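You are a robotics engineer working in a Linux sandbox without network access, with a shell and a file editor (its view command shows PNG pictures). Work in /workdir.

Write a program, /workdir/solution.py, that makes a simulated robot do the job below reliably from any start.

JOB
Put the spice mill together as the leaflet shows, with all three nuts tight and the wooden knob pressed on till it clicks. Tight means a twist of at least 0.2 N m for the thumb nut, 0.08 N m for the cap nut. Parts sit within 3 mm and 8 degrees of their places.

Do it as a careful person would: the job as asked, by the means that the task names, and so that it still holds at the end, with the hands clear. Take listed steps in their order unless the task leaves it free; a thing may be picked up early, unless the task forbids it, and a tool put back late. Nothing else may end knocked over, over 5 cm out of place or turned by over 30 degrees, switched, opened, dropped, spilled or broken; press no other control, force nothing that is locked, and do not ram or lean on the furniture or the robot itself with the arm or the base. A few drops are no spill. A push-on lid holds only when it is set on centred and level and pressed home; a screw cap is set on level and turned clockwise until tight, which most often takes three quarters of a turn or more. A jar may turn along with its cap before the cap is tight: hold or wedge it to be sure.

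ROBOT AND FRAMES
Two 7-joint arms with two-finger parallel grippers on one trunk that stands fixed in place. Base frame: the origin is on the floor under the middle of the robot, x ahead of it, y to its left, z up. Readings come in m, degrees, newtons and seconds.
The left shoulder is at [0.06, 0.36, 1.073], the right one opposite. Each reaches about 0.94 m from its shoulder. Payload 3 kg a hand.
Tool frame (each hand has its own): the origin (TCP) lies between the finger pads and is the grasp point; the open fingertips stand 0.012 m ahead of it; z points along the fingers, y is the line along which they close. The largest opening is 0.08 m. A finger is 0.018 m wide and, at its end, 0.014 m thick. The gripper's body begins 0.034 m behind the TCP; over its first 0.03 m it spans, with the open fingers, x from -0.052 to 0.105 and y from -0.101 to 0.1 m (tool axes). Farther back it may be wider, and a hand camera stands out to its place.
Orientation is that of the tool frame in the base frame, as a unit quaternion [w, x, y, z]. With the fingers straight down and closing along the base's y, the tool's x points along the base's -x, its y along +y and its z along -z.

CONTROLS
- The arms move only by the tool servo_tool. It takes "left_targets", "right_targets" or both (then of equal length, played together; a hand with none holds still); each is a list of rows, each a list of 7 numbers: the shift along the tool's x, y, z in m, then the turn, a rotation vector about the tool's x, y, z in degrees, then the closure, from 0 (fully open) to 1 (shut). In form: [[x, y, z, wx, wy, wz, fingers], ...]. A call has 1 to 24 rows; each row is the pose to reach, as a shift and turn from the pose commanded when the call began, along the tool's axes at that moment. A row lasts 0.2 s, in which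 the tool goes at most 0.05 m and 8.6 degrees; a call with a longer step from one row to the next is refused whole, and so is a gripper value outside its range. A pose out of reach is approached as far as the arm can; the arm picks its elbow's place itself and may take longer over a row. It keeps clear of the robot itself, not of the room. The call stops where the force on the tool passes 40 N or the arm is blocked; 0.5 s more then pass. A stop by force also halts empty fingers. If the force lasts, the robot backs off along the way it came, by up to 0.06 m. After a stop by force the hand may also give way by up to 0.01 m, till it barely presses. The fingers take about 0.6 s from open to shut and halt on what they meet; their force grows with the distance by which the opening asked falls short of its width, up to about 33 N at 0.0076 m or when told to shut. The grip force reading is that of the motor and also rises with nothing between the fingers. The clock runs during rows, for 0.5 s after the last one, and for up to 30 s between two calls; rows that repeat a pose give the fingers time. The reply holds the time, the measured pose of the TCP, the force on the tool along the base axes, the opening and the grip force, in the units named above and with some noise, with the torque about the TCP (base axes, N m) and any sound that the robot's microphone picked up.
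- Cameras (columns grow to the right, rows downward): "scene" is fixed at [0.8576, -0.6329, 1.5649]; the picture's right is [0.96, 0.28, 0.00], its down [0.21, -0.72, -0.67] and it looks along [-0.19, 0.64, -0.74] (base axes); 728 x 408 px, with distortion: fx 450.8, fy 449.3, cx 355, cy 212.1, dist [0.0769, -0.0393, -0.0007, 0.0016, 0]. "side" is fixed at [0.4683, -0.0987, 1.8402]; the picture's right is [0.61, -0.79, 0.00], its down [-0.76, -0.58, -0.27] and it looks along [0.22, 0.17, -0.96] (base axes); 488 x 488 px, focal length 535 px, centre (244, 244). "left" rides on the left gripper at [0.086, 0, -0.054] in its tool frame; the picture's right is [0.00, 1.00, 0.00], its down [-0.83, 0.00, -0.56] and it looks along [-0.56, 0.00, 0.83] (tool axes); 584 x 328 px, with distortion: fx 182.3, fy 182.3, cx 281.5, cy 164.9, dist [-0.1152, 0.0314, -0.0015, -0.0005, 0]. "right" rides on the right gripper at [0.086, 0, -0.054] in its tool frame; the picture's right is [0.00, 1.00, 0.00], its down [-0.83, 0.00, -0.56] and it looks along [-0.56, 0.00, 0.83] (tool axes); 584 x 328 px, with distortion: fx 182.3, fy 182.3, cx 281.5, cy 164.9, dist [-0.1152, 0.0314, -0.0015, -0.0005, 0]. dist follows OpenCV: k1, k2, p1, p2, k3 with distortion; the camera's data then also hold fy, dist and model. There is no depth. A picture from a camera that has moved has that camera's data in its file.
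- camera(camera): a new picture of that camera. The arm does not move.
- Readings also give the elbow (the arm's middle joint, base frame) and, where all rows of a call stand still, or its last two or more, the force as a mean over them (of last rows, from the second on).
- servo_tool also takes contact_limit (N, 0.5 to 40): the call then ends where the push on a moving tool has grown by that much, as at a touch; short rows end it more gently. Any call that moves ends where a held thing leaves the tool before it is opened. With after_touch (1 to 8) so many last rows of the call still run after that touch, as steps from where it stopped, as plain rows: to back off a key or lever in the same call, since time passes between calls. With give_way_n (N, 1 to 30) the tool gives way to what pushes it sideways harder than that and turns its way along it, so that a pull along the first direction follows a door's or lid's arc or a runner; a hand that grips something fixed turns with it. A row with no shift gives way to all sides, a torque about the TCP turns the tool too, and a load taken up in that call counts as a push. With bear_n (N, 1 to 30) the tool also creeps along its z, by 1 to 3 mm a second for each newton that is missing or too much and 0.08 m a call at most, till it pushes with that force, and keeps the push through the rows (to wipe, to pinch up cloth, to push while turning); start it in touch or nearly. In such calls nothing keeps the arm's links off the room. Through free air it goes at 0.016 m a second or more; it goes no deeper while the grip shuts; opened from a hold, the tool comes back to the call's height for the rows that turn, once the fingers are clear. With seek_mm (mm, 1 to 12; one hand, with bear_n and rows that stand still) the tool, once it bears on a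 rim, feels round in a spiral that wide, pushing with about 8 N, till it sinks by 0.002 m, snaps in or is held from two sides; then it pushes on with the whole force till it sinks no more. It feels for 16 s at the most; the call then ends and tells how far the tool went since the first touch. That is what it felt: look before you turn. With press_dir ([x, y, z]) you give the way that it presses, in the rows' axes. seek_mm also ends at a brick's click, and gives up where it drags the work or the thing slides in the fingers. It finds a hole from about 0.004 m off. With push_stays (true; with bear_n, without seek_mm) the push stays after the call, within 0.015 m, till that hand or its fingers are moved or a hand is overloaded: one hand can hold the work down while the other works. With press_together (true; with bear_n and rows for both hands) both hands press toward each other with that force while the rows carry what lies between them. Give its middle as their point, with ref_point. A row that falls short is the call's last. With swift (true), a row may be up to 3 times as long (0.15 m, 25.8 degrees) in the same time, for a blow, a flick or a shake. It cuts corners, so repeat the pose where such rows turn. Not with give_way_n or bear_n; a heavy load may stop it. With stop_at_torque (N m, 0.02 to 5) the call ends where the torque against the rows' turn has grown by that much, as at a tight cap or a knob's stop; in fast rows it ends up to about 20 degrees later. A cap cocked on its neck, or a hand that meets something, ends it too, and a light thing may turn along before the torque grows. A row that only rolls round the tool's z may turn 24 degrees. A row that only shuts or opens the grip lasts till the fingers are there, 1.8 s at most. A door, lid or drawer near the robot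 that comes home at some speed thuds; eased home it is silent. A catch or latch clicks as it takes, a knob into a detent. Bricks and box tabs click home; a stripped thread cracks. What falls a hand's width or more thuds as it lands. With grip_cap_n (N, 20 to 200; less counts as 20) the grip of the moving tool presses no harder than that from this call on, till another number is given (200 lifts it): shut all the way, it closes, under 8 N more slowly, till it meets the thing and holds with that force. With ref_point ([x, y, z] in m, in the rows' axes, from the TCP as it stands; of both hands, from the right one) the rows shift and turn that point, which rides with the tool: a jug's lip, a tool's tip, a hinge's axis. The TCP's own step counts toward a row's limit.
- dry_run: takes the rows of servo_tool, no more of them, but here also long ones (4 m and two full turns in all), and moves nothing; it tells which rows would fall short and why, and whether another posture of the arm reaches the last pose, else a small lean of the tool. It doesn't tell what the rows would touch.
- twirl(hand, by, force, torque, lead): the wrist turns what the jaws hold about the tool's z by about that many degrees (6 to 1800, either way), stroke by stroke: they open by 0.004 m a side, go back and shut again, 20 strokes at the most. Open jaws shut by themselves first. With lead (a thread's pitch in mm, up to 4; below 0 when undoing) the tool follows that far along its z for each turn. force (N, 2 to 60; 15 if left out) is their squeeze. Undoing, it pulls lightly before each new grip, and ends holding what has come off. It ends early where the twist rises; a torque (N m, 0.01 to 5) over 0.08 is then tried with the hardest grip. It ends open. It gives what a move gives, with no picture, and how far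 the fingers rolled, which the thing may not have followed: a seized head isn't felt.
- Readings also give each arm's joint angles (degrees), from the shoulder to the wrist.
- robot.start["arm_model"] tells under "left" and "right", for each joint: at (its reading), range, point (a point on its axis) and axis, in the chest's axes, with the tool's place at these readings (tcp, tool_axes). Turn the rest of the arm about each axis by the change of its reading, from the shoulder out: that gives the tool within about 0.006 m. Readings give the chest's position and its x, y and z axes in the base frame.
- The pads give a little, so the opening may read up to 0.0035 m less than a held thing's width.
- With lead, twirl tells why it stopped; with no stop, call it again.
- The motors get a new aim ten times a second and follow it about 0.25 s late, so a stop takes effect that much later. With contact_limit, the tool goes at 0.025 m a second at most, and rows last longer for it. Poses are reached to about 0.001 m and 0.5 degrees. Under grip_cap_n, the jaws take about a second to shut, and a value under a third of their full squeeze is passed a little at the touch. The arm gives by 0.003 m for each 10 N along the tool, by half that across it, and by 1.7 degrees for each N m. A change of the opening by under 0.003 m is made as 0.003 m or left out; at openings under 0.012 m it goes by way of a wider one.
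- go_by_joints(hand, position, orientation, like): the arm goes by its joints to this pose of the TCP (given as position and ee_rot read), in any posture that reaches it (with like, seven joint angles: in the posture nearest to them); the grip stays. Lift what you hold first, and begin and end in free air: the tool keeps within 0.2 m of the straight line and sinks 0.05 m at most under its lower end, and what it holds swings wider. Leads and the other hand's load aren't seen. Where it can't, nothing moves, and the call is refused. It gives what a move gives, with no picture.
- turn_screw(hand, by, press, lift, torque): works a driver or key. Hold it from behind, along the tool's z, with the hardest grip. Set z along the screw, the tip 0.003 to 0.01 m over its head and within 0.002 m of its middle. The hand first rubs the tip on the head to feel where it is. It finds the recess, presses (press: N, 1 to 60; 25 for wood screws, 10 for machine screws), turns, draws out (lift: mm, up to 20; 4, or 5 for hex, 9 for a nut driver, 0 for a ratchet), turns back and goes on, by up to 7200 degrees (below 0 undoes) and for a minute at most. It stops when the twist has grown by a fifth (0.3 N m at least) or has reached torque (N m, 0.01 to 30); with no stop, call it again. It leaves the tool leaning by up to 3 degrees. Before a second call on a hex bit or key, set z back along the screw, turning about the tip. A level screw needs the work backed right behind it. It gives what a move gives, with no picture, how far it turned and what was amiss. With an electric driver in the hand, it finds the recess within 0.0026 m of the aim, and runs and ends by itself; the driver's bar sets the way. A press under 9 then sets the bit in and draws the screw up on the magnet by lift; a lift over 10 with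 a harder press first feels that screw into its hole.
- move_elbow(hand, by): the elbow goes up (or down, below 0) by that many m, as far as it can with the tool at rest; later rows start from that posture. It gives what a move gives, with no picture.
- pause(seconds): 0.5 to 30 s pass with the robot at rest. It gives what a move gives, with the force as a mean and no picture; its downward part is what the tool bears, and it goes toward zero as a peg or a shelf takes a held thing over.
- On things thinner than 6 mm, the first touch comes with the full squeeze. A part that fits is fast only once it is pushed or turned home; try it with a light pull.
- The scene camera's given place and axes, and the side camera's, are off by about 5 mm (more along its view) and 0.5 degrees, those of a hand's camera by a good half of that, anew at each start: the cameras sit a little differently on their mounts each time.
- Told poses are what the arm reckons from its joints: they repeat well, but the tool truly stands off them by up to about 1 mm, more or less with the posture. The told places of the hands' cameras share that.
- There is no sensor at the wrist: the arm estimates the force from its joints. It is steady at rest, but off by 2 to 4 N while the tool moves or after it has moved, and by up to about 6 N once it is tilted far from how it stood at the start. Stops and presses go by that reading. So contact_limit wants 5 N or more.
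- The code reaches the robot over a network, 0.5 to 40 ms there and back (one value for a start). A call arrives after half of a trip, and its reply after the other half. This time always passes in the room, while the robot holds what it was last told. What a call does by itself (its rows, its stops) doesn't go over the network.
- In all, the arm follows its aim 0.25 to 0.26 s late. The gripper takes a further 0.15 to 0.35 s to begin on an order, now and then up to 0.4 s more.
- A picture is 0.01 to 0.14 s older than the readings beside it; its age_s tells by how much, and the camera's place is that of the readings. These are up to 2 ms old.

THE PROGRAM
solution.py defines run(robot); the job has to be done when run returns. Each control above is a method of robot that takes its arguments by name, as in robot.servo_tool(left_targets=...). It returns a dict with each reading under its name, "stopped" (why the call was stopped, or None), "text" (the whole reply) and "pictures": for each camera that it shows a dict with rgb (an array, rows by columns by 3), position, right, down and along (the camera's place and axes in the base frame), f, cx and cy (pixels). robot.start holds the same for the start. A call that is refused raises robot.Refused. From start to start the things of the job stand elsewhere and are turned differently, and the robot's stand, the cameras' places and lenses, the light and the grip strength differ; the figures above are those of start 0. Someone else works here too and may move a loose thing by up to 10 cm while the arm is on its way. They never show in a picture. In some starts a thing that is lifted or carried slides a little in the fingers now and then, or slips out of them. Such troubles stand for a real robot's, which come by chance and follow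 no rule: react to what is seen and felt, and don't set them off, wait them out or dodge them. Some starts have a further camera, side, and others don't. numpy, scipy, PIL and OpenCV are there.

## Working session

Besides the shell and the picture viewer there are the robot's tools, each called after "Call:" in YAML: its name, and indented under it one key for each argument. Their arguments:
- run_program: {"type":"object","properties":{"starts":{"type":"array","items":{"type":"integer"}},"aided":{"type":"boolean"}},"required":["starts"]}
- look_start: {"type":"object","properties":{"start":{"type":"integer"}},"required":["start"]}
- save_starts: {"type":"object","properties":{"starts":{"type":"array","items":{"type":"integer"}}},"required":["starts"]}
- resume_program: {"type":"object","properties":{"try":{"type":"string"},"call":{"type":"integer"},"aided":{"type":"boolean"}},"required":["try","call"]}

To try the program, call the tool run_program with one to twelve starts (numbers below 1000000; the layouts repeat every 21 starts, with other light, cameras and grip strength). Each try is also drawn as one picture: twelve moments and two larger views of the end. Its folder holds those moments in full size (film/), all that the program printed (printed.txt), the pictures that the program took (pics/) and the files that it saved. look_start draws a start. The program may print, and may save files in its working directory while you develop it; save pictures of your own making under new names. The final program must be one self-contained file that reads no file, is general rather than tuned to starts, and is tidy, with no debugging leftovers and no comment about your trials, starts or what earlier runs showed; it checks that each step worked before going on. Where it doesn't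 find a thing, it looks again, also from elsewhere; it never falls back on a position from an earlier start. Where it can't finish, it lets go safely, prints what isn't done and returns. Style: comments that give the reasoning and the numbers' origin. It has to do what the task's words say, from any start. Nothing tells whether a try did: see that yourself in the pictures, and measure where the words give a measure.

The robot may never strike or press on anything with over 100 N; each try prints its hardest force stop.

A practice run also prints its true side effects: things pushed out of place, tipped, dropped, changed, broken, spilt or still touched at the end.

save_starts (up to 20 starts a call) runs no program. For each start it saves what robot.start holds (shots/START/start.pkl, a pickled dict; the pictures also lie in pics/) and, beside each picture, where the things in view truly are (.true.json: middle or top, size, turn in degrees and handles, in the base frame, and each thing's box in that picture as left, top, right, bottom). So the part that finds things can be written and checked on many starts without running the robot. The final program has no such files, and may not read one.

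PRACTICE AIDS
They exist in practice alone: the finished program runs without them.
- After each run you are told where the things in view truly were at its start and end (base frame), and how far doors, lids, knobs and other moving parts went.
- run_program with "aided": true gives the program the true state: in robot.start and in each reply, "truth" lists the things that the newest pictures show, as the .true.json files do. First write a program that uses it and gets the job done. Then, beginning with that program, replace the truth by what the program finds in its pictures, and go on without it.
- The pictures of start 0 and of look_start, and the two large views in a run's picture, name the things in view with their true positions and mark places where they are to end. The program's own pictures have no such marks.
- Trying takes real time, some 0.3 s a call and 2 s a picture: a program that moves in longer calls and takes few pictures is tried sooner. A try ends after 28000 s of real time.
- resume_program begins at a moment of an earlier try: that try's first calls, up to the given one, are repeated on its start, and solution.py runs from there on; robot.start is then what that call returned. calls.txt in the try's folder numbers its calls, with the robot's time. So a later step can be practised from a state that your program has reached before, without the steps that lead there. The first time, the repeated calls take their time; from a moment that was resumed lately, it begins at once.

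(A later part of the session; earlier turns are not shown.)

```bash
cd /workdir && cat src/f_find.py src/g_bench.py
```

```text
def ramp(values, zero, one):
    return np.clip((values - zero) / (one - zero), 0, 1)


def hued(centre, width, least, most=2.0):
    return lambda hue, saturation, _: (np.exp(-0.5 * (wrap(hue - centre) / width) ** 2) * ramp(saturation, least - 0.15, least)
                                       * ramp(saturation, most + 0.2, most))


def rod(_, saturation, light):
    """Polished steel up to 11 pixels wide is as pale as the table, but has streaks lighter and darker than both its sides."""
    grey, disc = np.log(light + 0.1), cv2.getStructuringElement(cv2.MORPH_ELLIPSE, (11, 11))
    streaks = cv2.morphologyEx(grey, cv2.MORPH_CLOSE, disc) - cv2.morphologyEx(grey, cv2.MORPH_OPEN, disc)
    return ramp(streaks, 0.1, 0.35) * ramp(saturation, 0.3, 0.18)


# How much a pixel's hue, saturation and brightness look like each material. Glints on metal are paler and yellower.
MATERIALS = {"dark wood": hued(21, 6, 0.35), "pale wood": hued(34, 5, 0.28, 0.52), "red": hued(2, 8, 0.4), "blue": hued(220, 15, 0.3),
             "brass": lambda *tones: np.maximum(hued(40, 5, 0.55)(*tones), hued(57, 7, 0.25)(*tones)),
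             "bronze": lambda *tones: np.maximum(hued(22, 5, 0.4)(*tones), hued(32, 5, 0.3)(*tones) * ramp(tones[2], 0.8, 1)),
             "iron": lambda _, saturation, light: ramp(saturation, 0.3, 0.18) * ramp(light, 0.65, 0.45),
             "steel": lambda _, saturation, light: ramp(saturation, 0.25, 0.14) * ramp(abs(light - 1), 0.1, 0.3) * ramp(light, 0.15, 0.35),
             "rod": rod, "table": lambda _, saturation, light: ramp(saturation, 0.25, 0.12) * ramp(light, 0.55, 0.85)}
# The table top as far as the arms get, in cells of 2 mm.
CELL = 2.0
CELLS = np.stack(np.meshgrid(np.arange(558, 1040, CELL), np.arange(-370, 512, CELL), [TABLE], indexing="ij"), -1)[:, :, 0]


def cells_of(points):
    return tuple(np.clip(np.rint((points[..., i] - CELLS[0, 0, i]) / CELL).astype(int), 0, CELLS.shape[i] - 1) for i in (0, 1))


def stencil(points):
    """A filter that is 1 in all over the footprint of points, and one that is so over a band round it."""
    half = int(np.hypot(*points[:, :2].T).max() / CELL) + 6
    inside = np.zeros((2 * half + 1,) * 2, np.uint8)
    inside[tuple(np.rint(points[:, :2].T / CELL).astype(int) + half)] = 1
    inside = cv2.morphologyEx(inside, cv2.MORPH_CLOSE, np.ones((3, 3), np.uint8))
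    filled = np.uint8(binary_fill_holes(inside))
    band = grown(filled, 4) - grown(filled, 1)
    return np.float32(inside / inside.sum()), np.float32(band / band.sum())


class Search:
    """Looks for one part in several views, among the pixels that the (shape, pose) pairs in hiding leave open."""

    def __init__(self, views, part, hiding):
        self.views, self.part, self.hiding = views, part, hiding
        # The shaft may lie across things, and shows well on wood and brass.
        self.masked = [(shape, pose) for shape, pose in hiding if part.shape is not SHAFT or shape not in (HOLDER, DRAWER, HOPPER)]
        self.layers = [np.float32(np.dstack([MATERIALS[part.material](*view.tones), 1 - MATERIALS["table"](*view.tones), np.ones(view.rgb.shape[:2])])
                                  * view.uncovered(self.masked)[..., None]) for view in views]

    @cached_property
    def vacant(self):
        """The cells that no known thing stands on, or leans over as the leaflet does."""
        taken = np.zeros(CELLS.shape[:2], np.uint8)
        for shape, pose in self.masked:
            for corners in shape.corners:
                cells = np.rint((pose(corners) - CELLS[0, 0])[:, 1::-1] / CELL).astype(np.int32)
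                cv2.fillConvexPoly(taken, cv2.convexHull(cells), 1)
        if self.part.shape is SHAFT:  # the table's edges look like rods
            taken[:12] = taken[-12:] = taken[:, :12] = taken[:, -12:] = 1
        return taken == 0

    def swept(self, level):
        """The part's colour, and all that isn't table, laid onto a plane over the table.
        What truly lies in that plane falls onto itself from every view."""
        points, total = cv2.resize(CELLS, None, fx=0.25, fy=0.25, interpolation=cv2.INTER_AREA) + Z * level, 0
        for view, layers in zip(self.views, self.layers):
            pixels, weight = (cv2.resize(np.float32(coarse), CELLS.shape[1::-1]) for coarse in (view.project(points), view.worth(points)))
            total = total + cv2.remap(layers, pixels, None, cv2.INTER_LINEAR) * weight[..., None]
        return (total[..., i] / (total[..., 2] + 0.05) for i in (0, 1))

    def guesses(self, rest, near):
        """Poses at the three best places for the footprint of the part at rest, each with the yaws that fit there."""
        skin = rest(self.part.shape.skin)
        colour, clutter = self.swept(np.percentile(skin[:, 2], 70))
        yaws = np.arange(0, self.part.period if rest.lean < 1 or rest.lean > 179 else 360, 10 if np.ptp(skin) > 60 else 15)
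        scores = np.array([cv2.filter2D(colour, -1, inside) - 0.4 * cv2.filter2D(colour + clutter, -1, band)
                           for inside, band in (stencil(skin @ turn(Z, yaw).T) for yaw in yaws)])
        best = scores.max(0) * (self.vacant | (self.part.shape is CASE)) * (1 if near is None else np.hypot(*(CELLS - near)[..., :2].T).T < 50)
        peaks = np.argwhere((best == maximum_filter(best, 13)) & (best > max(0.03, 0.6 * best.max())))
        for i, j in sorted(peaks, key=lambda peak: -best[tuple(peak)])[:3]:
            window = np.s_[max(i - 5, 0):i + 6, max(j - 5, 0):j + 6]
            for yaw, score in zip(yaws, scores):
                if score[window].max() > (0.5 if self.part.shape is RING and rest.lean < 1 else 0.85) * best[i, j]:
                    yield Pose.upright(CELLS[window].reshape(-1, 3)[score[window].argmax()], yaw) @ rest

    def judge(self, pose, propped=False):
        """Fit the edges from a guess; returns the merit, from 0 to 1, and the pose. Edges and colour count alike.
        A propped part's height and slope are fitted too. That costs a little merit, and to sink into a neighbour more."""
        shape = self.part.shape
        middle, skin = pose(shape.middle), pose(shape.skin[::7])
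        hiding = [(other, place) for other, place in self.hiding if flat(place.p - middle) < 200]
        worth = [view.shows(skin, hiding).mean() * view.worth(middle) for view in self.views]
        chosen = [i for i in np.argsort(worth)[-3:] if worth[i] > 0.3 * max(worth)]
        views, spins = [self.views[i] for i in chosen], self.part.period > 10 or 1 < pose.lean < 179
        # Steel is the colour of a shadow, which draws the guess aside.
        pose, quality = fit(views, shape, pose, on_top(8 if self.part.material == "steel" else 4) + [("spin", Z, 8, middle)] * spins, hiding)
        if propped:
            along = pose.R[:, np.argmax(shape.high - shape.low)]
            side = unit(np.cross(Z, along))
            pose, quality = fit(views, shape, pose, [("slide", along, 8), ("slide", side, 0), ("spin", Z, 0, middle),
                                                     ("slide", Z, 5), ("spin", side, 4, middle)], hiding)
        if self.part.astray:
            skin = pose(shape.skin)
            sunk = -min(0, skin[:, 2].min() - TABLE, *(other.depth(place.inverse()(skin)).min() for other, place in hiding))
            quality -= 0.06 * propped + max(sunk - 2, 0) / 20
        inside, outside = np.zeros(3), np.zeros(3)
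        for i in chosen:
            mask = self.views[i].silhouette(shape, pose)
            inside += self.layers[i][mask > 0].sum(0)
            outside += self.layers[i][grown(mask, 4) > grown(mask, 1)].sum(0)
        return (quality + inside[0] / (inside[2] + 1) - outside[0] / (outside[2] + 1)) / 2, pose

    def ranked(self, rests, near=None):
        """The merits and poses of all guesses, best first."""
        def judged(guesses):
            return sorted(((*self.judge(pose, propped), propped) for pose, propped in guesses), key=lambda guess: -guess[0])

        found = judged((pose, rest in self.part.props) for rest in rests for pose in self.guesses(rest, near))
        if self.part.shape is SHAFT and near is not None:  # its long edges fit anywhere along it, and either way round
            for _, pose, propped in found[:2]:
                along = pose.R[:, 2] * [1, 1, propped]
                ways = pose, pose.turned(unit(np.cross(Z, along)) if propped else Z, 180, pose([0, 0, 65]))
                found += judged((way.shifted(along * by), propped) for way in ways for by in range(-21, 22, 7))
        return sorted((guess[:2] for guess in found), key=lambda guess: -guess[0])

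    def best(self, rests, near=None):
        return next(iter(self.ranked(rests, near)), (0, None))


def find_leaflet(views, hiding):
    """The leaflet's pose, or None: on its plane, and on no other, the print from all views falls together."""
    greys = [np.log(view.rgb.mean(2) + 10) for view in views]
    details = [(cv2.GaussianBlur(grey, (0, 0), 1.5) - cv2.GaussianBlur(grey, (0, 0), 6)) * view.uncovered(hiding) for view, grey in zip(views, greys)]

    def laid(pose, step, top):
        board = pose(np.stack(np.meshgrid(np.arange(-500, 501, step), [0], np.arange(25, top, 5.0)), -1)[0])
        return np.array([cv2.remap(detail, np.float32(view.project(board)), None, cv2.INTER_LINEAR) for view, detail in zip(views, details)])

    def agreement(pose):
        seen = laid(pose, 5, 130)
        return (seen.sum(0) ** 2).sum() / (seen ** 2).sum()

    def standing(x, yaw):
        return Pose([x, 0, TABLE], turn(Z, yaw) @ turn(X, -LEAFLET_LEAN))

    x, yaw = max(itertools.product(range(860, 1050, 6), range(-110, -69, 3)), key=lambda option: agreement(standing(*option)))
    pose = max((standing(x + dx, yaw + by) for dx in range(-4, 5, 2) for by in (-1.5, 0, 1.5)), key=agreement)
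    # Its two lowest rows of four drawings, 100 mm apart, tell where its middle is. A part beside it shows in one row at most.
    seen = laid(pose, 2, 180)
    rows = np.array_split(np.maximum(seen.sum(0) ** 2 - (seen ** 2).sum(0), 0), 2, axis=1)
    drawn = np.minimum(*(row.mean(1) for row in rows)) ** 0.25
    middle = np.convolve(drawn, 1 - np.cos(np.arange(201) * np.pi / 25), "same").argmax()
    return pose @ Pose(X * (2 * middle - 500)) if agreement(pose) > 2 else None


class Mishap(Exception):
    """A step went wrong in a way that another attempt may put right."""


class Bench:
    """What stands on the table, and the arms' moves among it."""

    def __init__(self, robot):
        self.robot, self.parts = robot, make_parts()
        self.arms, self.case = [Arm(robot, "left"), Arm(robot, "right")], self.parts["case"]
        self.working = list(self.arms)  # the arms that are not parked

    def standing(self, *but):
        return [part for part in self.parts.values() if part.pose is not None and part not in but]

    def loose(self, *but):
        return [part for part in self.standing(*but) if part.holds and not part.seated]

    def movable(self, *but):
        """The loose parts that can be set aside: the shaft can't stand by itself."""
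        return self.loose(*but, self.parts["shaft"])

    def cloud(self, *but):
        """Points all over the things. One that was taken and is now astray may be anywhere, but most likely at its seat."""
        unseen = [part for part in self.parts.values() if part.pose is None and part.astray and part.taken_from and part not in but]
        return np.vstack([np.zeros((0, 3)), *(part.pose(part.shape.skin) for part in self.standing(*but)),
                          *((self.case.pose @ self.seat_of(part))(part.shape.skin) for part in unseen)])

    def hiding(self, part, within=np.inf):
        """The neighbours that may hide some of part."""
        return [(other.shape, other.pose) for other in self.standing(part) if within == np.inf or flat(other.pose.p - part.pose.p) < within]

    def seat_of(self, part):
        """Where part belongs, in the case's axes. Cone and crank are keyed to the shaft, and the knob goes with the crank."""
        if part.shape is KNOB and self.parts["crank"].seated:
            return self.case.pose.inverse() @ self.parts["crank"].pose @ Pose([85, 0, 10])
        if part.shape in (CONE, CRANK) and self.parts["shaft"].seated:
            return part.seat.turned(Z, wrap(self.parts["shaft"].pose.yaw - self.case.pose.yaw, 60))
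        return part.seat

    def over_seat(self, part):
        return part.entry > 0 and flat(part.pose.p - self.case.pose(self.seat_of(part).p)) < 10 and part.pose.p[2] > TABLE + 50

    def move_case(self, pose):
        """Take a new pose of the case; what is mounted on it goes along."""
        before, self.case.pose = self.case.pose, Pose.upright(pose.p, pose.yaw)
        for part in self.standing():
            if part.seated:
                part.pose = self.case.pose @ before.inverse() @ part.pose

    def clearance(self, arm, tool, cloud):
        """The least gap between the hand with its load, at tool, and the points of cloud. A loose part may have been
        moved meanwhile, so the table counts as 30 mm higher; the load may have slid down, so it counts as 15 mm longer."""
        cloud, boxes = cloud[cloud[:, 2] > tool.p[2] - 150], hand_boxes(arm.width)
        least = min(headroom(tool, boxes) - 30, gap(tool, boxes, cloud), wrist_gap(arm, tool, cloud))
        if arm.load:
            shape, pose = arm.load.shape, tool @ arm.held
            least = min(least, pose(shape.points)[:, 2].min() - TABLE - 30, gap(pose, np.array([[shape.low - Z * 15, shape.high]]), cloud))
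        return least

    def crossing(self, arm, start, goal, cloud):
        """start and goal, raised to the lowest level at which the way between them clears everything by 15 mm."""
        for level in range(int(min(start.p[2], goal.p[2])), 1120, 15):
            ends = [pose.shifted(Z * max(0, level - pose.p[2])) for pose in (start, goal)]
            if all(self.clearance(arm, tool, cloud) >= 15 for tool in arm.drawn_in(*ends)):
                break
        return ends

    def route(self, arm, start, goal):
        """The stations from start to goal: up, across and down."""
        cloud, stations, mill = self.cloud(arm.load), [start], self.case.pose
        if arm.load and start.p[2] < goal.p[2] and flat(goal.p - mill.p) < 110 < flat(start.p - mill.p):
            # What falls from over the mill's height bounces far. So a load goes up only at the mill's side or before it,
            # where the hands could get at it again. The palm clears the case from 190 mm off its axis.
            x, y, _ = (start @ arm.held).p - mill.p
            sides = [start.shifted(out * heading(bearing([min(x, 0), y])) - [x, y, 0]) for out in (190, 230, 270) if x > 20 or out + 20 < np.hypot(x, y)]
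            legs = [self.crossing(arm, start, side, cloud) for side in sides if strain(arm, side) < np.inf]
            stations += min(legs, key=lambda leg: leg[1].p[2] + flat(leg[1].p - mill.p) / 2, default=[])
        stations += [*self.crossing(arm, stations[-1], goal, cloud), goal]
        return [pose for before, pose in zip(stations, stations[1:]) if np.linalg.norm(pose.p - before.p) + pose.angle_to(before) > 0.5]

    def aloft(self, arm, pose):
        """pose, raised to where a move by the joints clears the mill and the leaflet: it may sink by 50 mm and stray by 200."""
        pose = pose.shifted(Z * max(0, 1070 - pose.p[2]))
        while pose.p[0] > 760 or stretch(arm.shoulder, pose) > 690:
            pose = pose.shifted(-10 * heading(bearing(pose.p - arm.shoulder)))
        return pose

    def follow(self, arm, goal):
        """Take the route to goal; False if the arm fell short."""
        stations = self.route(arm, arm.pose, goal)
        arrived = arm.move(*stations)
        if arm.lost or stations and arm.reply["stopped"]:
            raise Mishap(f"the {arm.name} arm was held up on its way, or lost its load")
        return arrived

    def go(self, arm, goal, *then):
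        """Bring the tool to goal, in a posture from which it can go on through then. Straight moves let
        the elbow wander and may wind the wrist up to its stops; a move by the joints puts that right.
        That move goes high, so with a load it is made only if there is no other way."""
        joints = arm.read("joint angles")
        wound = abs(joints[2]) > 60 or abs(joints[4]) > 110 or then and (abs(joints[2]) > 45 or abs(joints[4]) > 100 or joints[5] < 0)
        if wound and not arm.load or not arm.can(*self.route(arm, arm.pose, goal), *then) or not self.follow(arm, goal):
            self.note("unwind", arm, joints)
            self.follow(arm, self.aloft(arm, arm.pose))
            if not arm.unwind(self.aloft(arm, goal)):
                arm.unwind(Pose([620, 200 * arm.side, 1100], goal.R))
            self.note("unwound", arm, arm.read("joint angles"))
            if not self.follow(arm, goal):
                arm.stalls += 1
                raise Mishap(f"the {arm.name} arm fell short")

    def travel(self, arm, goal, *then):
        """As go, with the other arm out of the way."""
        for other in [other for other in self.working if other is not arm]:
            self.park(other)
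        self.working = [arm]
        self.go(arm, goal, *then)

    def park(self, arm):
        """Take the arm off the table, to its own side."""
        toward = np.clip(arm.winding(arm.pose) * arm.side, 70, 180) * arm.side
        self.go(arm, Pose([610, 430 * arm.side, 1090], pointing(toward)))
        self.working = [other for other in self.working if other is not arm]
```

```bash
cd /workdir && cat src/h_eyes.py
```

```text
def eye_pose(target, distance, toward, tilt):
    """The tool's pose that puts target in the middle of the hand camera's picture."""
    R = pointing(toward, tilt)
    return Pose(target - R @ (CAMERA.p + CAMERA.R[:, 2] * distance), R)


class Eyes(Bench):
    """Finding things with the hands' cameras."""

    # A thing that is there has a merit of 0.6 to 0.9, a chance likeness or a shadow one of 0.5 at most.
    FOUND = 0.52

    def __init__(self, robot):
        super().__init__(robot)
        self.calibrated, self.ground = False, None  # ground: where things have stood, so that there is table for sure
        self.setbacks = 0  # the failed attempts at the step in hand

    def view_from(self, arm, pose):
        """A picture from pose, or from as near it as reach and room allow."""
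        cloud = self.cloud(arm.load)
        while stretch(arm.shoulder, pose) > 700 or self.clearance(arm, pose, cloud) < 15:
            pose = pose.shifted(-5 * heading(bearing(pose.p - arm.shoulder)) if stretch(arm.shoulder, pose) > 700 else Z * 5)
        self.travel(arm, pose)
        return arm.look()

    def sweep(self, arm):
        """Six views of the arm's half of the table from 300 mm over it. Each setback shifts them, to see round what hid a thing."""
        aside = (0, 45, -45)[self.setbacks % 3]
        ys = [55 + arm.side * out + aside for out in (350, 205, 60)]
        arm.fingers(80)
        return [self.view_from(arm, Pose([x, y, 975], pointing(0, tilt))) for x, tilt, row in ((676, 20, ys), (780, 35, ys[::-1])) for y in row]

    def calibrate(self, arm, sweep):
        """Find how the arm's camera truly sits on its mount. Four views of the case with the wrist turned
        differently tell its shift; those of the sweep, which have the case off to one side, tell its roll."""
        case, out = self.case.pose, bearing(self.case.pose.p - arm.shoulder)
        views = [self.view_from(arm, eye_pose(case([0, 0, 100]), distance, out + twist * arm.side, tilt))
                 for twist, tilt, distance in ((0, 45, 200), (0, 20, 220), (90, 0, 210), (180, 0, 210))]
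        for view in views:
            view.camera = view.told
        # Each view alone finds the case off by the camera's shift, turned as the camera was.
        seen = [fit([view], CASE, case, [*on_top(10), ("slide", Z, 10)])[0].p for view in views]
        solution = np.linalg.lstsq(np.vstack([np.c_[np.eye(3, 2), -view.told.R] for view in views]), np.concatenate(seen - Z * TABLE), rcond=None)[0]
        mount, case, _ = fit_mount(views, Pose(solution[2:]), CASE, Pose([*solution[:2], TABLE], case.R), (2.5, 1.5, 1.0))
        arm.mount, case, quality = fit_mount(views + sweep, mount, CASE, case, (4, 2.5, 1.5, 1.0, 0.8))
        self.note("mount", arm, case, quality)
        if quality < 0.6:
            raise Mishap("the case was not seen well")
        self.move_case(case)
        return views

    def find_case(self, views):
        search = Search(views, self.case, [(part.shape, part.pose) for part in self.standing() if part.shape is LEAFLET or part.seated])
        merit, pose = search.judge(self.case.pose) if self.calibrated else (0, None)
        if merit < self.FOUND:
            merit, pose = search.best(self.case.rests[:1])
        self.note("found", self.case, merit, pose)
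        if merit < 0.3:
            raise Mishap("the case was not found")
        # From above it looks the same both ways round; the drawer's slot is on the side that can be worked from.
        self.move_case(pose.turned(Z, 180 * (pose.R[0, 1] < 0)))

    def examine(self, part, near):
        """Find out how part lies, from three close views of the place near."""
        arm = min(self.arms, key=lambda arm: flat(near - arm.shoulder) + 60 * (arm not in self.working))
        out, spot = bearing(near - arm.shoulder), np.array([*near[:2], TABLE])
        arm.fingers(80)
        # A long part needs more distance. Each setback turns the three stations round, and the hand's shadow with them.
        distance = 215 if part.props else 160 + 15 * (self.setbacks % 3)
        views = [self.view_from(arm, eye_pose(spot + heading(out + way + 35 * max(self.setbacks - 1, 0)) * distance / 3, distance, out, 38))
                 for way in (180, 75, -75)]
        merit, pose = Search(views, part, self.hiding(part)).best(part.rests + part.props, spot)
        self.note("examined", part, merit, pose, views)
        # In the hand's shadow steel, above all the shaft, is nearly as grey as the table. The longer a part is missed, the less is asked.
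        least = self.FOUND - (0.14 if part.shape is SHAFT else 0.04 * np.clip(self.setbacks - 1, part.material == "steel", 3))
        part.pose, part.astray = (pose, False) if merit > least else (None, True)

    def find(self, views, part):
        """Look for part all over the table. What may have fallen over, or is in doubt, gets a closer look."""
        search, examined = Search(views, part, self.hiding(part)), []
        merit, pose = (0, None) if part.astray or part.shape is SHAFT else search.best(part.rests[:1])
        if merit > self.FOUND + 0.04:
            part.pose = pose
        else:
            # What is lost most likely lies between where it was taken and the mill.
            near = self.case.pose.p if part.taken_from is None else (self.case.pose.p + part.taken_from.p) / 2
            for merit, pose in sorted(search.ranked(part.rests + part.props[-1:]), key=lambda found: flat(found[1].p - near) / 2000 - found[0]):
                spot = pose(part.shape.middle)
                if part.pose is None and merit > 0.2 and len(examined) < 3 and all(flat(spot - other) > 40 for other in examined):
                    examined.append(spot)
                    self.examine(part, spot)
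        self.note("found", part, merit, part.pose)

    def survey(self):
        """Look over the whole table, and take the place of everything that isn't mounted anew."""
        sweeps = {arm: self.sweep(arm) for arm in self.arms[::-1]}
        views = [view for sweep in sweeps.values() for view in sweep]
        self.note("survey", views)
        self.find_case(views)
        if not self.calibrated:
            ahead = [self.calibrate(arm, sweeps[arm])[0] for arm in self.arms]
            self.parts["leaflet"].pose = find_leaflet(ahead + [view for sweep in sweeps.values() for view in sweep[3:]], [(CASE, self.case.pose)])
            self.calibrated = True
        for part in self.loose():
            if self.over_seat(part):
                self.inspect(self.working[0], part)
        wanted = [part for part in self.parts.values() if part.material and part is not self.case and not part.seated]
        for part in wanted:
            if part.pose is not None and not self.over_seat(part):
                part.astray |= part.tipped
                merit, pose = Search(views, part, self.hiding(part)).judge(part.pose)
                self.note("found", part, merit, pose)
                part.pose = pose if merit > self.FOUND + 0.04 and not part.astray else None
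        # What is astray comes last, when all else is accounted for.
        for part in sorted(wanted, key=lambda part: part.astray):
            if part.pose is None and part.shape is SHAFT and self.parts["holder"].pose is not None:
                standing = self.parts["holder"].pose.shifted(Z * 7)
                merit, pose = Search(views, part, self.hiding(part)).judge(standing)
                self.note("found", part, merit, pose)
                part.pose, part.astray = (standing, False) if merit > 0.3 else (None, True)
            if part.pose is None:
                self.find(views, part)
            if part.pose is None and part.entry and part.taken_from:
                self.inspect(self.working[0], part)
        missing = [part.name for part in wanted if part.pose is None]
        if missing and self.setbacks < 3:
            raise Mishap(f"not found: {', '.join(missing)}")
        self.ground = self.ground or Delaunay(self.cloud(self.parts["leaflet"])[::20, :2])

    def confirm(self, arm, part, reach):
        """Look at part from where the hand is, and take its place from that picture."""
        holder = self.parts["holder"]
        if part.shape is SHAFT and not part.tipped and holder.pose is not None and flat(part.pose.p - holder.pose.p) < 10:
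            # Seen from its end, the bright shaft has many edges that are alike; its holder shows better where it stands.
            self.confirm(arm, holder, reach)
            part.pose = Pose(holder.pose([0, 0, 7]), part.pose.R)
            return
        view, middle, guesses, freedoms = arm.look(), part.pose(part.shape.middle), [part.pose], on_top(reach)
        if part.period >= 90 or 12 < part.pose.lean < 168 or part.period == 60 and reach > 3:
            freedoms.append(("spin", Z, reach, middle))
        if reach > 3 and not part.tipped and part.shape is CONE:
            guesses = [part.pose.turned(Z, spin) for spin in (0, -15, 15, 30)]
        if reach > 3 and not part.tipped and part.shape is CRANK:  # from afar its two ends look alike
            guesses.append(part.pose.turned(Z, 180, part.pose([41.5, 0, 0])))
        hiding = self.hiding(part, 130)
        pose, quality = fit_best(view, part.shape, guesses, freedoms, hiding)
        if reach > 3 and part.tipped:  # steps of like length also match when shifted by one
            pose, quality = max((pose, quality), fit([view], part.shape, part.pose, [*on_top(1.5), ("spin", Z, 4, middle)], hiding), key=lambda found: found[1])
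        self.note("confirm", view, part, pose, quality)
        # Bright steel shows its edges poorly. A poor view is believed sooner where the part has just been seen or found anew.
        if quality < max(0.5 - 0.08 * (part.material in ("steel", "rod")) - 0.1 * (reach < 2) - 0.06 * self.setbacks, 0.3):
            part.astray = not part.seated and part.taken_from is not None
            raise Mishap(f"the {part.name} is not where it was")
        part.pose = pose

    def see_case(self, view, reach=3, hiding=()):
        """Take the case's place anew, as this view has it."""
        case, quality = fit([view], CASE, self.case.pose, on_top(reach, reach / 2), [*hiding, *self.hiding(self.case, 100)])
        self.note("case", case.p - self.case.pose.p, case.yaw - self.case.pose.yaw, quality)
        if quality < 0.55:
            raise Mishap("the case is not where it was")
        self.move_case(case)
        return view

    def sight(self, arm):
        """Measure the held part and the case in one picture, so that the camera's own errors cancel."""
        part, view, tool = arm.load, arm.look(), arm.pose
        pads, guess = unit(tool.R[:, 1] * [1, 1, 0]), tool @ arm.held
        along = 1 if part.shape is SHAFT and part.taken_from.lean < 12 else 3  # its holder has told where it is
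        freedoms = [("slide", np.cross(pads, Z), along), ("slide", pads, 1)] + [("spin", Z, 2)] * (part.shape in (CRANK, BRIDGE, DRAWER))
        if part.shape is CONE:
            # It tapers by 1 in 3, so the jaws' width tells how far it has slid down in them.
            guess = guess.shifted(Z * 3 * min(arm.width - arm.girth + 0.3, 0))
            pose, quality = fit_best(view, CONE, [guess.turned(Z, spin) for spin in (0, -15, 15, 30)], [*freedoms, ("spin", Z, 8)])
            self.note("sight", view, arm, pose, quality, pose, quality)
        else:
            pose, quality = fit([view], part.shape, guess, freedoms)
            # Its height shows only in its size, so a slide in the fingers is believed only where it fits clearly better.
            # The bridge may then also hang askew, and would jam on the studs.
            others = [("spin", pads, 8, tool.p)] if part.shape is BRIDGE else freedoms[1:]
            slid, slid_quality = fit([view], part.shape, guess.shifted(-Z * 3), [freedoms[0], *others, ("slide", Z, 6)])
            self.note("sight", view, arm, pose, quality, slid, slid_quality)
            if (slid.p[2] < pose.p[2] - 3 or slid.lean > 2) and slid_quality > quality + 0.12:
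                pose, quality = slid, slid_quality
        if part.shape is SHAFT:  # only from so near does the small hexagon show how it is turned
            top, _ = fit_best(view, SHAFT_TOP, [pose.turned(Z, spin) for spin in range(-30, 30, 10)],
                              [("slide", np.cross(pads, Z), 1.5), ("slide", pads, 1), ("spin", Z, 5), ("slide", Z, 1.5)])
            self.note("shaft yaw", wrap(top.yaw - pose.yaw), _)
            pose = pose.turned(Z, top.yaw - pose.yaw)
        arm.held = tool.inverse() @ pose
        if quality < 0.3:
            raise Mishap(f"the {part.name} sits askew in the fingers")
        self.see_case(view, 4, [(part.shape, pose)])

    def overlook(self, arm, height):
        """A view of the mill at that height, from 30 degrees off the vertical and clear of the fingers."""
        out = bearing(self.case.pose.p - arm.shoulder) + (25 + 15 * (self.setbacks % 2)) * arm.side
        return self.view_from(arm, eye_pose(self.case.pose([0, 0, max(height, 110)]) - heading(out) * 70, 170, out, 45))

    def fit_crank(self, view, pose, reach, droop, freedom, hiding):
        """Fit the crank on the shaft, turned by up to reach from pose. Until the cap nut is down, its far end
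        droops by up to 13 degrees. After a setback it may have been swung anywhere."""
        spins = range(0, 360, 10) if self.setbacks and reach > 10 else range(-(reach // 10) * 10, reach + 1, 10)
        guesses = [pose.turned(pose.R[:, 1], droop).turned(Z, spin) for spin in spins]
        return max((fit([view], CRANK, guess, [("spin", Z, 5), ("spin", guess.R[:, 1], droop + 1), freedom(guess)], hiding)
                    for guess in guesses), key=lambda found: found[1])

    def inspect(self, arm, part, expected=False):
        """See how high part has come to rest over its seat; it counts as seated, as caught higher up, or as astray.
        A part that is there shows two thirds or more of its edges. What lies round an empty seat shows up to 0.58
        of them, and the ring's hexagonal seat 0.78; that matters little if the part has just been put there."""
        view = self.see_case(self.overlook(arm, part.seat.p[2]))
        if part.shape is KNOB and self.parts["crank"].seated:
            self.see_crank(view, 20, [(KNOB, self.case.pose @ self.seat_of(part))])
        # A nut stays on the start of its thread until it is turned, and the knob on its catch until it is pressed.
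        seat = self.case.pose @ self.seat_of(part)
        rest = Pose.upright(seat.p + Z * {NUT: 6, CAP: 6, KNOB: 3}.get(part.shape, 0), (seat if part.pose is None else part.pose).yaw)
        hiding = [(other.shape, other.pose) for other in self.standing(part) if other.seated or other is self.case]
        if part.shape is CRANK:
            pose, quality = self.fit_crank(view, rest.shifted(Z * 6), 20, 7, lambda _: ("slide", Z, 8), hiding)
        else:
            # It has some play to the side. Along the line of sight, that can't be told from height.
            freedoms = on_top(1.5) if part.shape is KNOB else [("slide", unit(np.cross(Z, rest.p - view.camera.p)), 1.5)]
            freedoms += [("spin", Z, 30)] * (part.shape is RING)
            pose, quality = fit([view], part.shape, rest, [("slide", Z, 3), *freedoms], hiding)
            raised, raised_quality = fit([view], part.shape, rest.shifted(Z * 6), [("slide", Z, 14), *freedoms], hiding)
            if raised_quality > quality + 0.08:
                pose, quality = raised, raised_quality
        high = pose.p[2] - rest.p[2]
        self.note("inspect", view, part, pose, high, quality)
        part.astray = quality < (0.52 if expected else 0.8 if part.shape is RING else 0.62) or high < -7
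        part.seated = not part.astray and high < {CRANK: 7, SHAFT: 2}.get(part.shape, 4.5)
        part.pose = None if part.astray else Pose.upright(rest.p + Z * high * (not part.seated), pose.yaw)

    def turn_crank(self, pose):
        """Take a new pose of the mounted crank; the knob goes along."""
        self.parts["crank"].pose, knob = pose, self.parts["knob"]
        if knob.seated:
            knob.pose = self.case.pose @ self.seat_of(knob)

    def see_crank(self, view, reach, hiding=()):
        """Take the mounted crank's turn anew, and its slack on the shaft."""
        crank = self.parts["crank"]
        hiding = [*hiding, *((part.shape, part.pose) for part in self.standing(crank) if part.seated and part.pose.p[2] > crank.pose.p[2] + 5)]
        droop = 1 if self.parts["cap nut"].turned > 2000 else 6
        centred = Pose(self.case.pose(crank.seat.p), crank.pose.R)
        pose, quality = self.fit_crank(view, centred, reach, droop, lambda guess: ("slide", heading(guess.yaw), 1), hiding)
        self.note("confirm", view, crank, pose, quality)
        if quality < 0.5:
            raise Mishap("the crank is not where it was")
        self.turn_crank(Pose.upright(pose.p, pose.yaw))

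    def find_crank(self, arm):
        """Look from the side how the mounted crank is turned."""
        self.see_crank(self.see_case(self.overlook(arm, self.parts["crank"].seat.p[2])), 20)
```

```bash
cd /workdir && cat src/i_hands.py
```

```text
class Hands(Eyes):
    """Taking parts up and setting them down."""

    def takes(self, part, holds, *ignoring):
        return grips(self.arms, part, part.pose, self.cloud(part, *ignoring), holds)

    def choices(self, part, *ignoring):
        """In how many ways part can be grasped, with the parts in ignoring taken away."""
        holds = [*part.holds, *part.spare_holds, *fallen_holds(part, part.pose)]
        return sum(len(costs) for costs in self.takes(part, holds, *ignoring).values())

    def feasible(self, options, pose):
        """The first of the plans in options, for a part at pose, that the arm's joints allow."""
        for plan in options[:40:4]:
            if all(plan.arm.posture(place @ plan.grip) is not None for place in (pose, plan.goal)):
                return plan
        return None

    def free_places(self, part, keep_clear, place, yaws):
        """Where part, standing as place says and turned by one of yaws, can be set down 5 mm or more from all else.
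        For spots 50 mm apart, the roomiest and nearest first, a list of poses with the cost of their lack of room."""
        spots = np.array([(x, y, TABLE) for x in range(630, 820, 15) for y in range(-320, 401, 15)], float)
        spots = spots[self.ground.find_simplex(spots[:, :2]) >= 0]
        vacant = np.ones(CELLS.shape[:2], np.uint8)
        vacant[cells_of(np.vstack([self.cloud(part), keep_clear]))] = 0
        free, skin = cv2.distanceTransform(vacant, cv2.DIST_L2, 5) * CELL, place(part.shape.skin[::3])
        gaps = np.transpose([free[cells_of(spots[:, None] + skin @ turn(Z, yaw).T)].min(1) for yaw in yaws])
        merit = np.minimum(gaps.max(1), 50) - 0.05 * np.linalg.norm(spots - part.pose.p, axis=1)
        chosen = []
        for index in np.argsort(-merit):
            if gaps[index].max() > 5 and all(flat(spots[index] - spots[other]) > 50 for other in chosen):
                chosen.append(index)
        return [[(max(20 - free, 0) / 3, Pose.upright(spots[index], yaw) @ place) for yaw, free in zip(yaws, gaps[index]) if free > 5]
                for index in chosen]

    def staging(self, part, keep_clear, seat, way):
        """A plan that stands part on a free spot, if seat is given on one from which it can be brought there."""
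        cloud, takes = self.cloud(part), self.takes(part, [*part.holds, *part.spare_holds])
        centred = Pose(-(part.shape.low + part.shape.high) / 2 * [1, 1, 0])
        yaws = part.pose.yaw + np.arange(0, part.period if part.period > 90 else 1, 20)
        for places in self.free_places(part, keep_clear, centred, yaws) if takes and part.shape is not SHAFT else ():
            options = []
            for lack, goal in places:
                first = plans(part, takes, goal, cloud)
                if first:
                    second = plans(part, grips(self.arms, part, goal, cloud, part.holds), seat, cloud, way) if seat else []
                    if second or not seat:
                        options.append((lack + first[0].cost + (second[0].cost if seat else 0), first, second, goal))
            for _, first, second, goal in sorted(options, key=lambda option: option[0])[:3]:
                plan = self.feasible(first, part.pose)
                if plan and (not seat or self.feasible(second, goal)):
                    return plan
        return None

    def turnings(self, part, pose, cloud):
        """The turns about the line of a pinch that take a fallen part from pose to one of its rests, the best first:
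        a cost, the rest, the arm, the hold, and how the part stands when it is let go."""
        found = []
        for ((arm, hold), costs), rest in itertools.product(grips(self.arms, part, pose, cloud, fallen_holds(part, pose)).items(), part.rests):
            ups = np.array([rest.R[2] @ turn(Z, spin) * sign for spin in range(0, 360, part.period) for sign in (1, -1)[:1 + part.reversible]])
            nearness, tilt = max(((ups @ hold.tool.R @ pointing(0, tilt)[2]).max(), tilt) for tilt in range(-30, 53, 2))
            amiss = np.degrees(np.arccos(min(nearness, 1)))
            place = Pose(R=pointing(0, tilt)) @ hold.tool.inverse()
            place = place.shifted(-place(part.shape.middle) * [1, 1, 0] - Z * place(part.shape.points)[:, 2].min())
            # Where the fingers would meet the table first, the part is let go a few millimetres over it.
            lift = max(0, 2 - headroom((place @ hold.tool).shifted(Z * TABLE), hand_boxes(hold.width)))
            if amiss < (35 if rest.lean > 12 else 21) and lift < 9:
                cost = costs[0] + 20 * ((rest.lean > 12) + (rest.lean > 135)) + rest.lean / 8 + amiss / 3 + lift
                found.append((cost, rest, arm, hold, place.shifted(Z * lift)))
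        return sorted(found, key=lambda turning: turning[0])

    def righting(self, part, keep_clear):
        """A plan that turns a fallen part toward upright. The hand tilts through 82 degrees at most, so what lies upside
        down is first laid on its side, and that in such a place and way that the next hold can be taken."""
        def promising(plan, rest):
            lying = Pose.upright([*plan.goal(part.shape.middle)[:2], TABLE], bearing(plan.goal.R[:, 2]) - bearing(rest.R[:, 2])) @ rest
            if part.shape is SHAFT:
                return plans(part, grips(self.arms, part, lying, cloud, fallen_holds(part, lying)), self.case.pose @ part.seat, cloud)
            return (rest.lean < 12 or grips(self.arms, part, lying, cloud, part.holds)
                    or any(after.lean < 12 for _, after, *_ in self.turnings(part, lying, cloud)))

        cloud, options = self.cloud(part), {}
        for cost, rest, arm, hold, place in self.turnings(part, part.pose, cloud)[:6]:
            for rank, places in enumerate(self.free_places(part, keep_clear, place, range(0, 360, 30))[:6]):
                for lack, goal in places:
                    plan = Plan(cost + rank / 2 + lack + effort(arm, goal @ hold.tool, hold.width + 6, cloud), arm, hold.tool, hold.width, goal)
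                    outcome = rest, rank, round(bearing(goal.R[:, 2]) / 30) % 12
                    if plan.cost < (options[outcome].cost if outcome in options else np.inf):
                        options[outcome] = plan
        options = [(plan, rest) for (rest, *_), plan in sorted(options.items(), key=lambda option: option[1].cost)[:60]]
        hopeful = (plan for plan, rest in options if promising(plan, rest) and self.feasible([plan], part.pose))
        return next(hopeful, None) or self.feasible([plan for plan, rest in options if rest.lean < part.pose.lean - 20], part.pose)

    def pick(self, part, plan):
        """Grasp part as plan says and lift it. False if it stands elsewhere than was thought, so that it needs a new plan."""
        arm, thought = plan.arm, part.pose
        arm.fingers(opening_for(plan.width))
        taking, placing = part.pose @ plan.grip, plan.goal @ plan.grip
        way = approach(part.pose, taking)
        self.travel(arm, taking.shifted(way * 48), taking, placing.shifted(Z * part.entry), placing)
        self.confirm(arm, part, 8)
        if flat(part.pose.p - thought.p) > 4 or part.pose.angle_to(thought) > 8:
            return False
        for height in (22, 0):
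            if not arm.move((part.pose @ plan.grip).shifted(way * height), step=5, contact_limit=7):
                raise Mishap(f"the fingers did not get down to the {part.name}")
            self.confirm(arm, part, 1.5)
        arm.settle(part.pose @ plan.grip)
        arm.fingers(0)
        self.note("grasped", arm, plan.width)
        if arm.width < 1.5 or abs(arm.width - plan.width) > (5 if part.tipped else 2.5):
            raise Mishap(f"the fingers did not get the {part.name}")
        if not self.over_seat(part):
            part.taken_from = part.pose
        # The pads have drawn the part to their middle.
        held = arm.pose.inverse() @ part.pose
        arm.load, arm.held, arm.girth = part, held.shifted(Y * (plan.grip.inverse().p[1] - held.p[1])), arm.width
        part.pose, part.astray = None, False
        if not arm.move(arm.pose.shifted(Z * 25), step=5, contact_limit=10):
            raise Mishap(f"the {part.name} was held up or lost")
        return True

    def lower(self, arm, tool, beyond=2.5):
        """Go down to tool until something bears the part; returns how far over tool that was."""
        for _ in range(4):
            before = arm.pose.p[2]
            arm.move(tool.shifted(-Z * beyond), step=4, contact_limit=6)
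            if arm.lost or arm.short:
                raise Mishap(f"the {arm.load.name} was lost, or the arm fell short")
            # The force reading wanders by a few newtons, so a stop counts only if the hand then gets no farther.
            if arm.pose.p[2] < tool.p[2] + 1 or arm.pose.p[2] > before - 0.6:
                break
        return arm.pose.p[2] - tool.p[2]

    def release(self, arm, way=Z, by=50):
        """Open the jaws a little and draw the hand away."""
        part, arm.load = arm.load, None
        part.pose = arm.pose @ arm.held
        arm.fingers(arm.width + 6)
        if not arm.withdraw(way * by):
            raise Mishap(f"the hand caught on something as it left the {part.name}")

    def set_down(self, arm, goal):
        """Let the held part go on the table, at goal."""
        part, tool = arm.load, goal @ arm.held.inverse()
        self.travel(arm, tool.shifted(Z * 30), tool)
        self.lower(arm, tool, 1.0)
        self.release(arm)
        part.pose = part.pose.shifted(Z * (goal.p[2] - part.pose.p[2]))

    def set_aside(self, part, keep_clear, seat=None, way=Z):
        """Move part to a free spot, away from the points of keep_clear. If it has fallen over, turn it toward upright.
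        False if no hand can do so."""
        for _ in range(4):
            tipped = part.tipped
            plan = self.staging(part, keep_clear, seat, way) or (self.righting(part, keep_clear) if tipped else None)
            self.note("plan", part, plan)
            if plan is None:
                break
            if self.pick(part, plan):
                self.set_down(plan.arm, plan.goal)
                if tipped:
                    self.examine(part, part.pose(part.shape.middle))
                else:
                    part.pose = Pose.upright(part.pose.p, part.pose.yaw)
                return True
        return False

    def make_room(self, part, keep_clear):
        """Set aside the one or two neighbours that keep the hand from part most; False if that does no good."""
        neighbours = sorted(self.movable(part), key=lambda other: flat(other.pose.p - part.pose.p))[:4]
        around = np.vstack([keep_clear, *(part.pose(part.shape.skin[::5]) + heading(way) * 45 for way in range(0, 360, 45))])
        now = self.choices(part)
        for count in (1, 2):
            gains = {group: self.choices(part, *group) for group in itertools.combinations(neighbours, count)}
            for group in sorted(gains, key=gains.get, reverse=True):
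                if gains[group] > 1.2 * now and all(self.set_aside(other, around) for other in group):
                    return True
        return False

    def in_way(self, swept, *but):
        """The loose parts that stand within 4 mm of the points of swept."""
        tree = cKDTree(swept)
        return [part for part in self.movable(*but) if tree.query(part.pose(part.shape.skin), distance_upper_bound=4)[0].min() < 4]

    def clear_way(self, swept, *but):
        """Set aside the loose parts that are in the way of the points of swept."""
        for _ in range(10):
            blocking = self.in_way(swept, *but)
            if not blocking:
                return
            if not any(self.set_aside(part, swept) for part in blocking) and not self.make_room(blocking[0], swept):
                break
        raise Mishap(f"the {blocking[0].name} stands in the way")

    def open_way(self, part, options, swept, way=Z):
        """Choose how to slide part over the points of swept, and clear the way for it and for the hand. An option is a cost,
        an arm, the jaws' opening and the tool's poses; to set parts aside for the hand counts as 10 more."""
        def cost(option, cloud):
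            extra, arm, opening, poses = option
            return extra + max(effort(arm, pose, opening, cloud, way) for pose in poses)

        everything, fixed = self.cloud(part), self.cloud(part, *self.movable())
        best = min(options, key=lambda option: min(cost(option, everything), cost(option, fixed) + 10))
        self.note("way", part, best[1].name, best[2], cost(best, everything), cost(best, fixed))
        if cost(best, fixed) == np.inf:
            raise Mishap(f"the {part.name} is out of reach")
        _, arm, opening, poses = best
        self.clear_way(np.vstack([swept, *(hand_points(pose, opening) for pose in poses)]), part)
        return arm, opening, part.pose.inverse() @ poses[0]

    def dragging(self, part, shift, seat, fixed):
        """The merit of sliding part by shift, among the points of fixed and the loose parts."""
        skin, axis, pose = part.pose(part.shape.walls[::3]), part.pose.R[:, 2], part.pose.shifted(shift)
        swept, tree = [skin + shift * share for share in np.linspace(0, 1.1, 12)], cKDTree(fixed)
        start, *gaps = (tree.query(points)[0].min() for points in swept)
        if min(gaps) < min(start, 6) - 1:
            return -np.inf
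        # It should come to be graspable, best of all straight for its seat, or else nearer and into the open.
        takes, middle = grips(self.arms, part, pose.shifted(-5 * unit(shift)), fixed, [*part.holds, *fallen_holds(part, pose)]), pose(part.shape.middle)
        gain = 60 * bool(takes) + max([0, *(40 - 2 * plan.cost for plan in plans(part, takes, seat, fixed))]) + 0.3 * min(gaps[-1], 90)
        loss = 0.5 * max(min(flat(middle - arm.shoulder) for arm in self.arms) - 760, 0) + 100 * (self.ground.find_simplex(middle[:2]) < 0)
        # Dragged along its axis, a fallen part doesn't roll from under the fingertips, and one that stands on edge topples.
        loss += 0.2 * flat(shift) + 0.7 * abs(shift @ np.cross(Z, axis)) + 0.1 * shift @ axis
        return gain - loss - 25 * len(self.in_way(np.vstack(swept), part))

    def drag(self, part, seat):
        """Slide a part that no hand can grasp to a better place, with the shut fingertips pressed on its top.
        They rub more than the table does, need little room and, pointing outward, reach far."""
        skin, fixed = part.pose(part.shape.walls), self.cloud(part, *self.movable())
        top = skin[np.argmax(skin[:, 2] - np.hypot(*(skin - part.pose(part.shape.middle))[:, :2].T))]
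        touches = [on_edge(top, pointing(toward, tilt)) for toward in range(0, 360, 20) for tilt in (15, 35, 50, 60)]
        touches = [(arm, touch) for touch in touches if gap(touch.shifted(Z * 5), hand_boxes(0), skin) > 1
                   for arm in self.arms if effort(arm, touch, 0, fixed) < np.inf]
        shifts = [heading(bearing(part.pose.R[:, 2]) + way) * by for way in range(0, 360, 20) for by in (25, 45, 70, 100, 140) if touches]
        merits = np.array([self.dragging(part, shift, seat, fixed) for shift in shifts])
        for shift in (shifts[index] for index in np.argsort(-merits)[:15] if merits[index] > -np.inf):
            options = [(0, arm, 0, [touch.shifted(shift * share) for share in (0, 0.5, 1)]) for arm, touch in touches]
            if any(all(effort(arm, pose, 0, fixed) < np.inf for pose in poses) for _, arm, _, poses in options):
                break
        else:
            raise Mishap(f"no hand can get at the {part.name}")
        arm, _, touch = self.open_way(part, options, np.vstack([skin + shift * share for share in np.linspace(0, 1.1, 12)]))
        arm.fingers(0)
        self.travel(arm, (part.pose @ touch).shifted(Z * 45), part.pose @ touch, (part.pose @ touch).shifted(shift))
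        self.confirm(arm, part, 8)
        touch = part.pose @ touch
        if not arm.move(touch.shifted(Z * 4), step=5, contact_limit=7):
            raise Mishap(f"the fingertips did not get down to the {part.name}")
        # The arm gives by 2 to 3 mm for each 10 N, which is about what it should press with.
        arm.move(touch.shifted(-Z * 2.5), touch.shifted(shift - Z * 2.5), step=4, contact_limit=22)
        self.note("drag", arm, part, shift, arm.pose.p - touch.p)
        part.pose = part.pose.shifted((arm.pose.p - touch.p) * [1, 1, 0])
        arm.withdraw(Z * 47)
        # It may have lagged behind the fingertips, or rolled on.
        self.examine(part, part.pose(part.shape.middle))

    def fetch(self, part, seat, way=Z, keep_clear=np.zeros((0, 3))):
        """Get part into a hand, held so that it can go to seat; returns the plan."""
        for _ in range(12):
            if part.pose is None:
                raise Mishap(f"the {part.name} was not found")
            # The shaft can't stand by itself, so if it has fallen it goes straight from the table to its seat.
            takes = self.takes(part, fallen_holds(part, part.pose) if part.shape is SHAFT and part.tipped else [] if part.tipped else part.holds)
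            plan = self.feasible(plans(part, takes, seat, self.cloud(part), way), part.pose)
            self.note("plan", part, plan)
            if plan:
                if self.pick(part, plan):
                    return plan
            elif not self.set_aside(part, keep_clear, seat, way) and not self.make_room(part, keep_clear):
                if self.over_seat(part) or part.shape is SHAFT and not part.tipped:
                    break
                self.drag(part, seat)
        raise Mishap(f"the {part.name} could not be taken")
```

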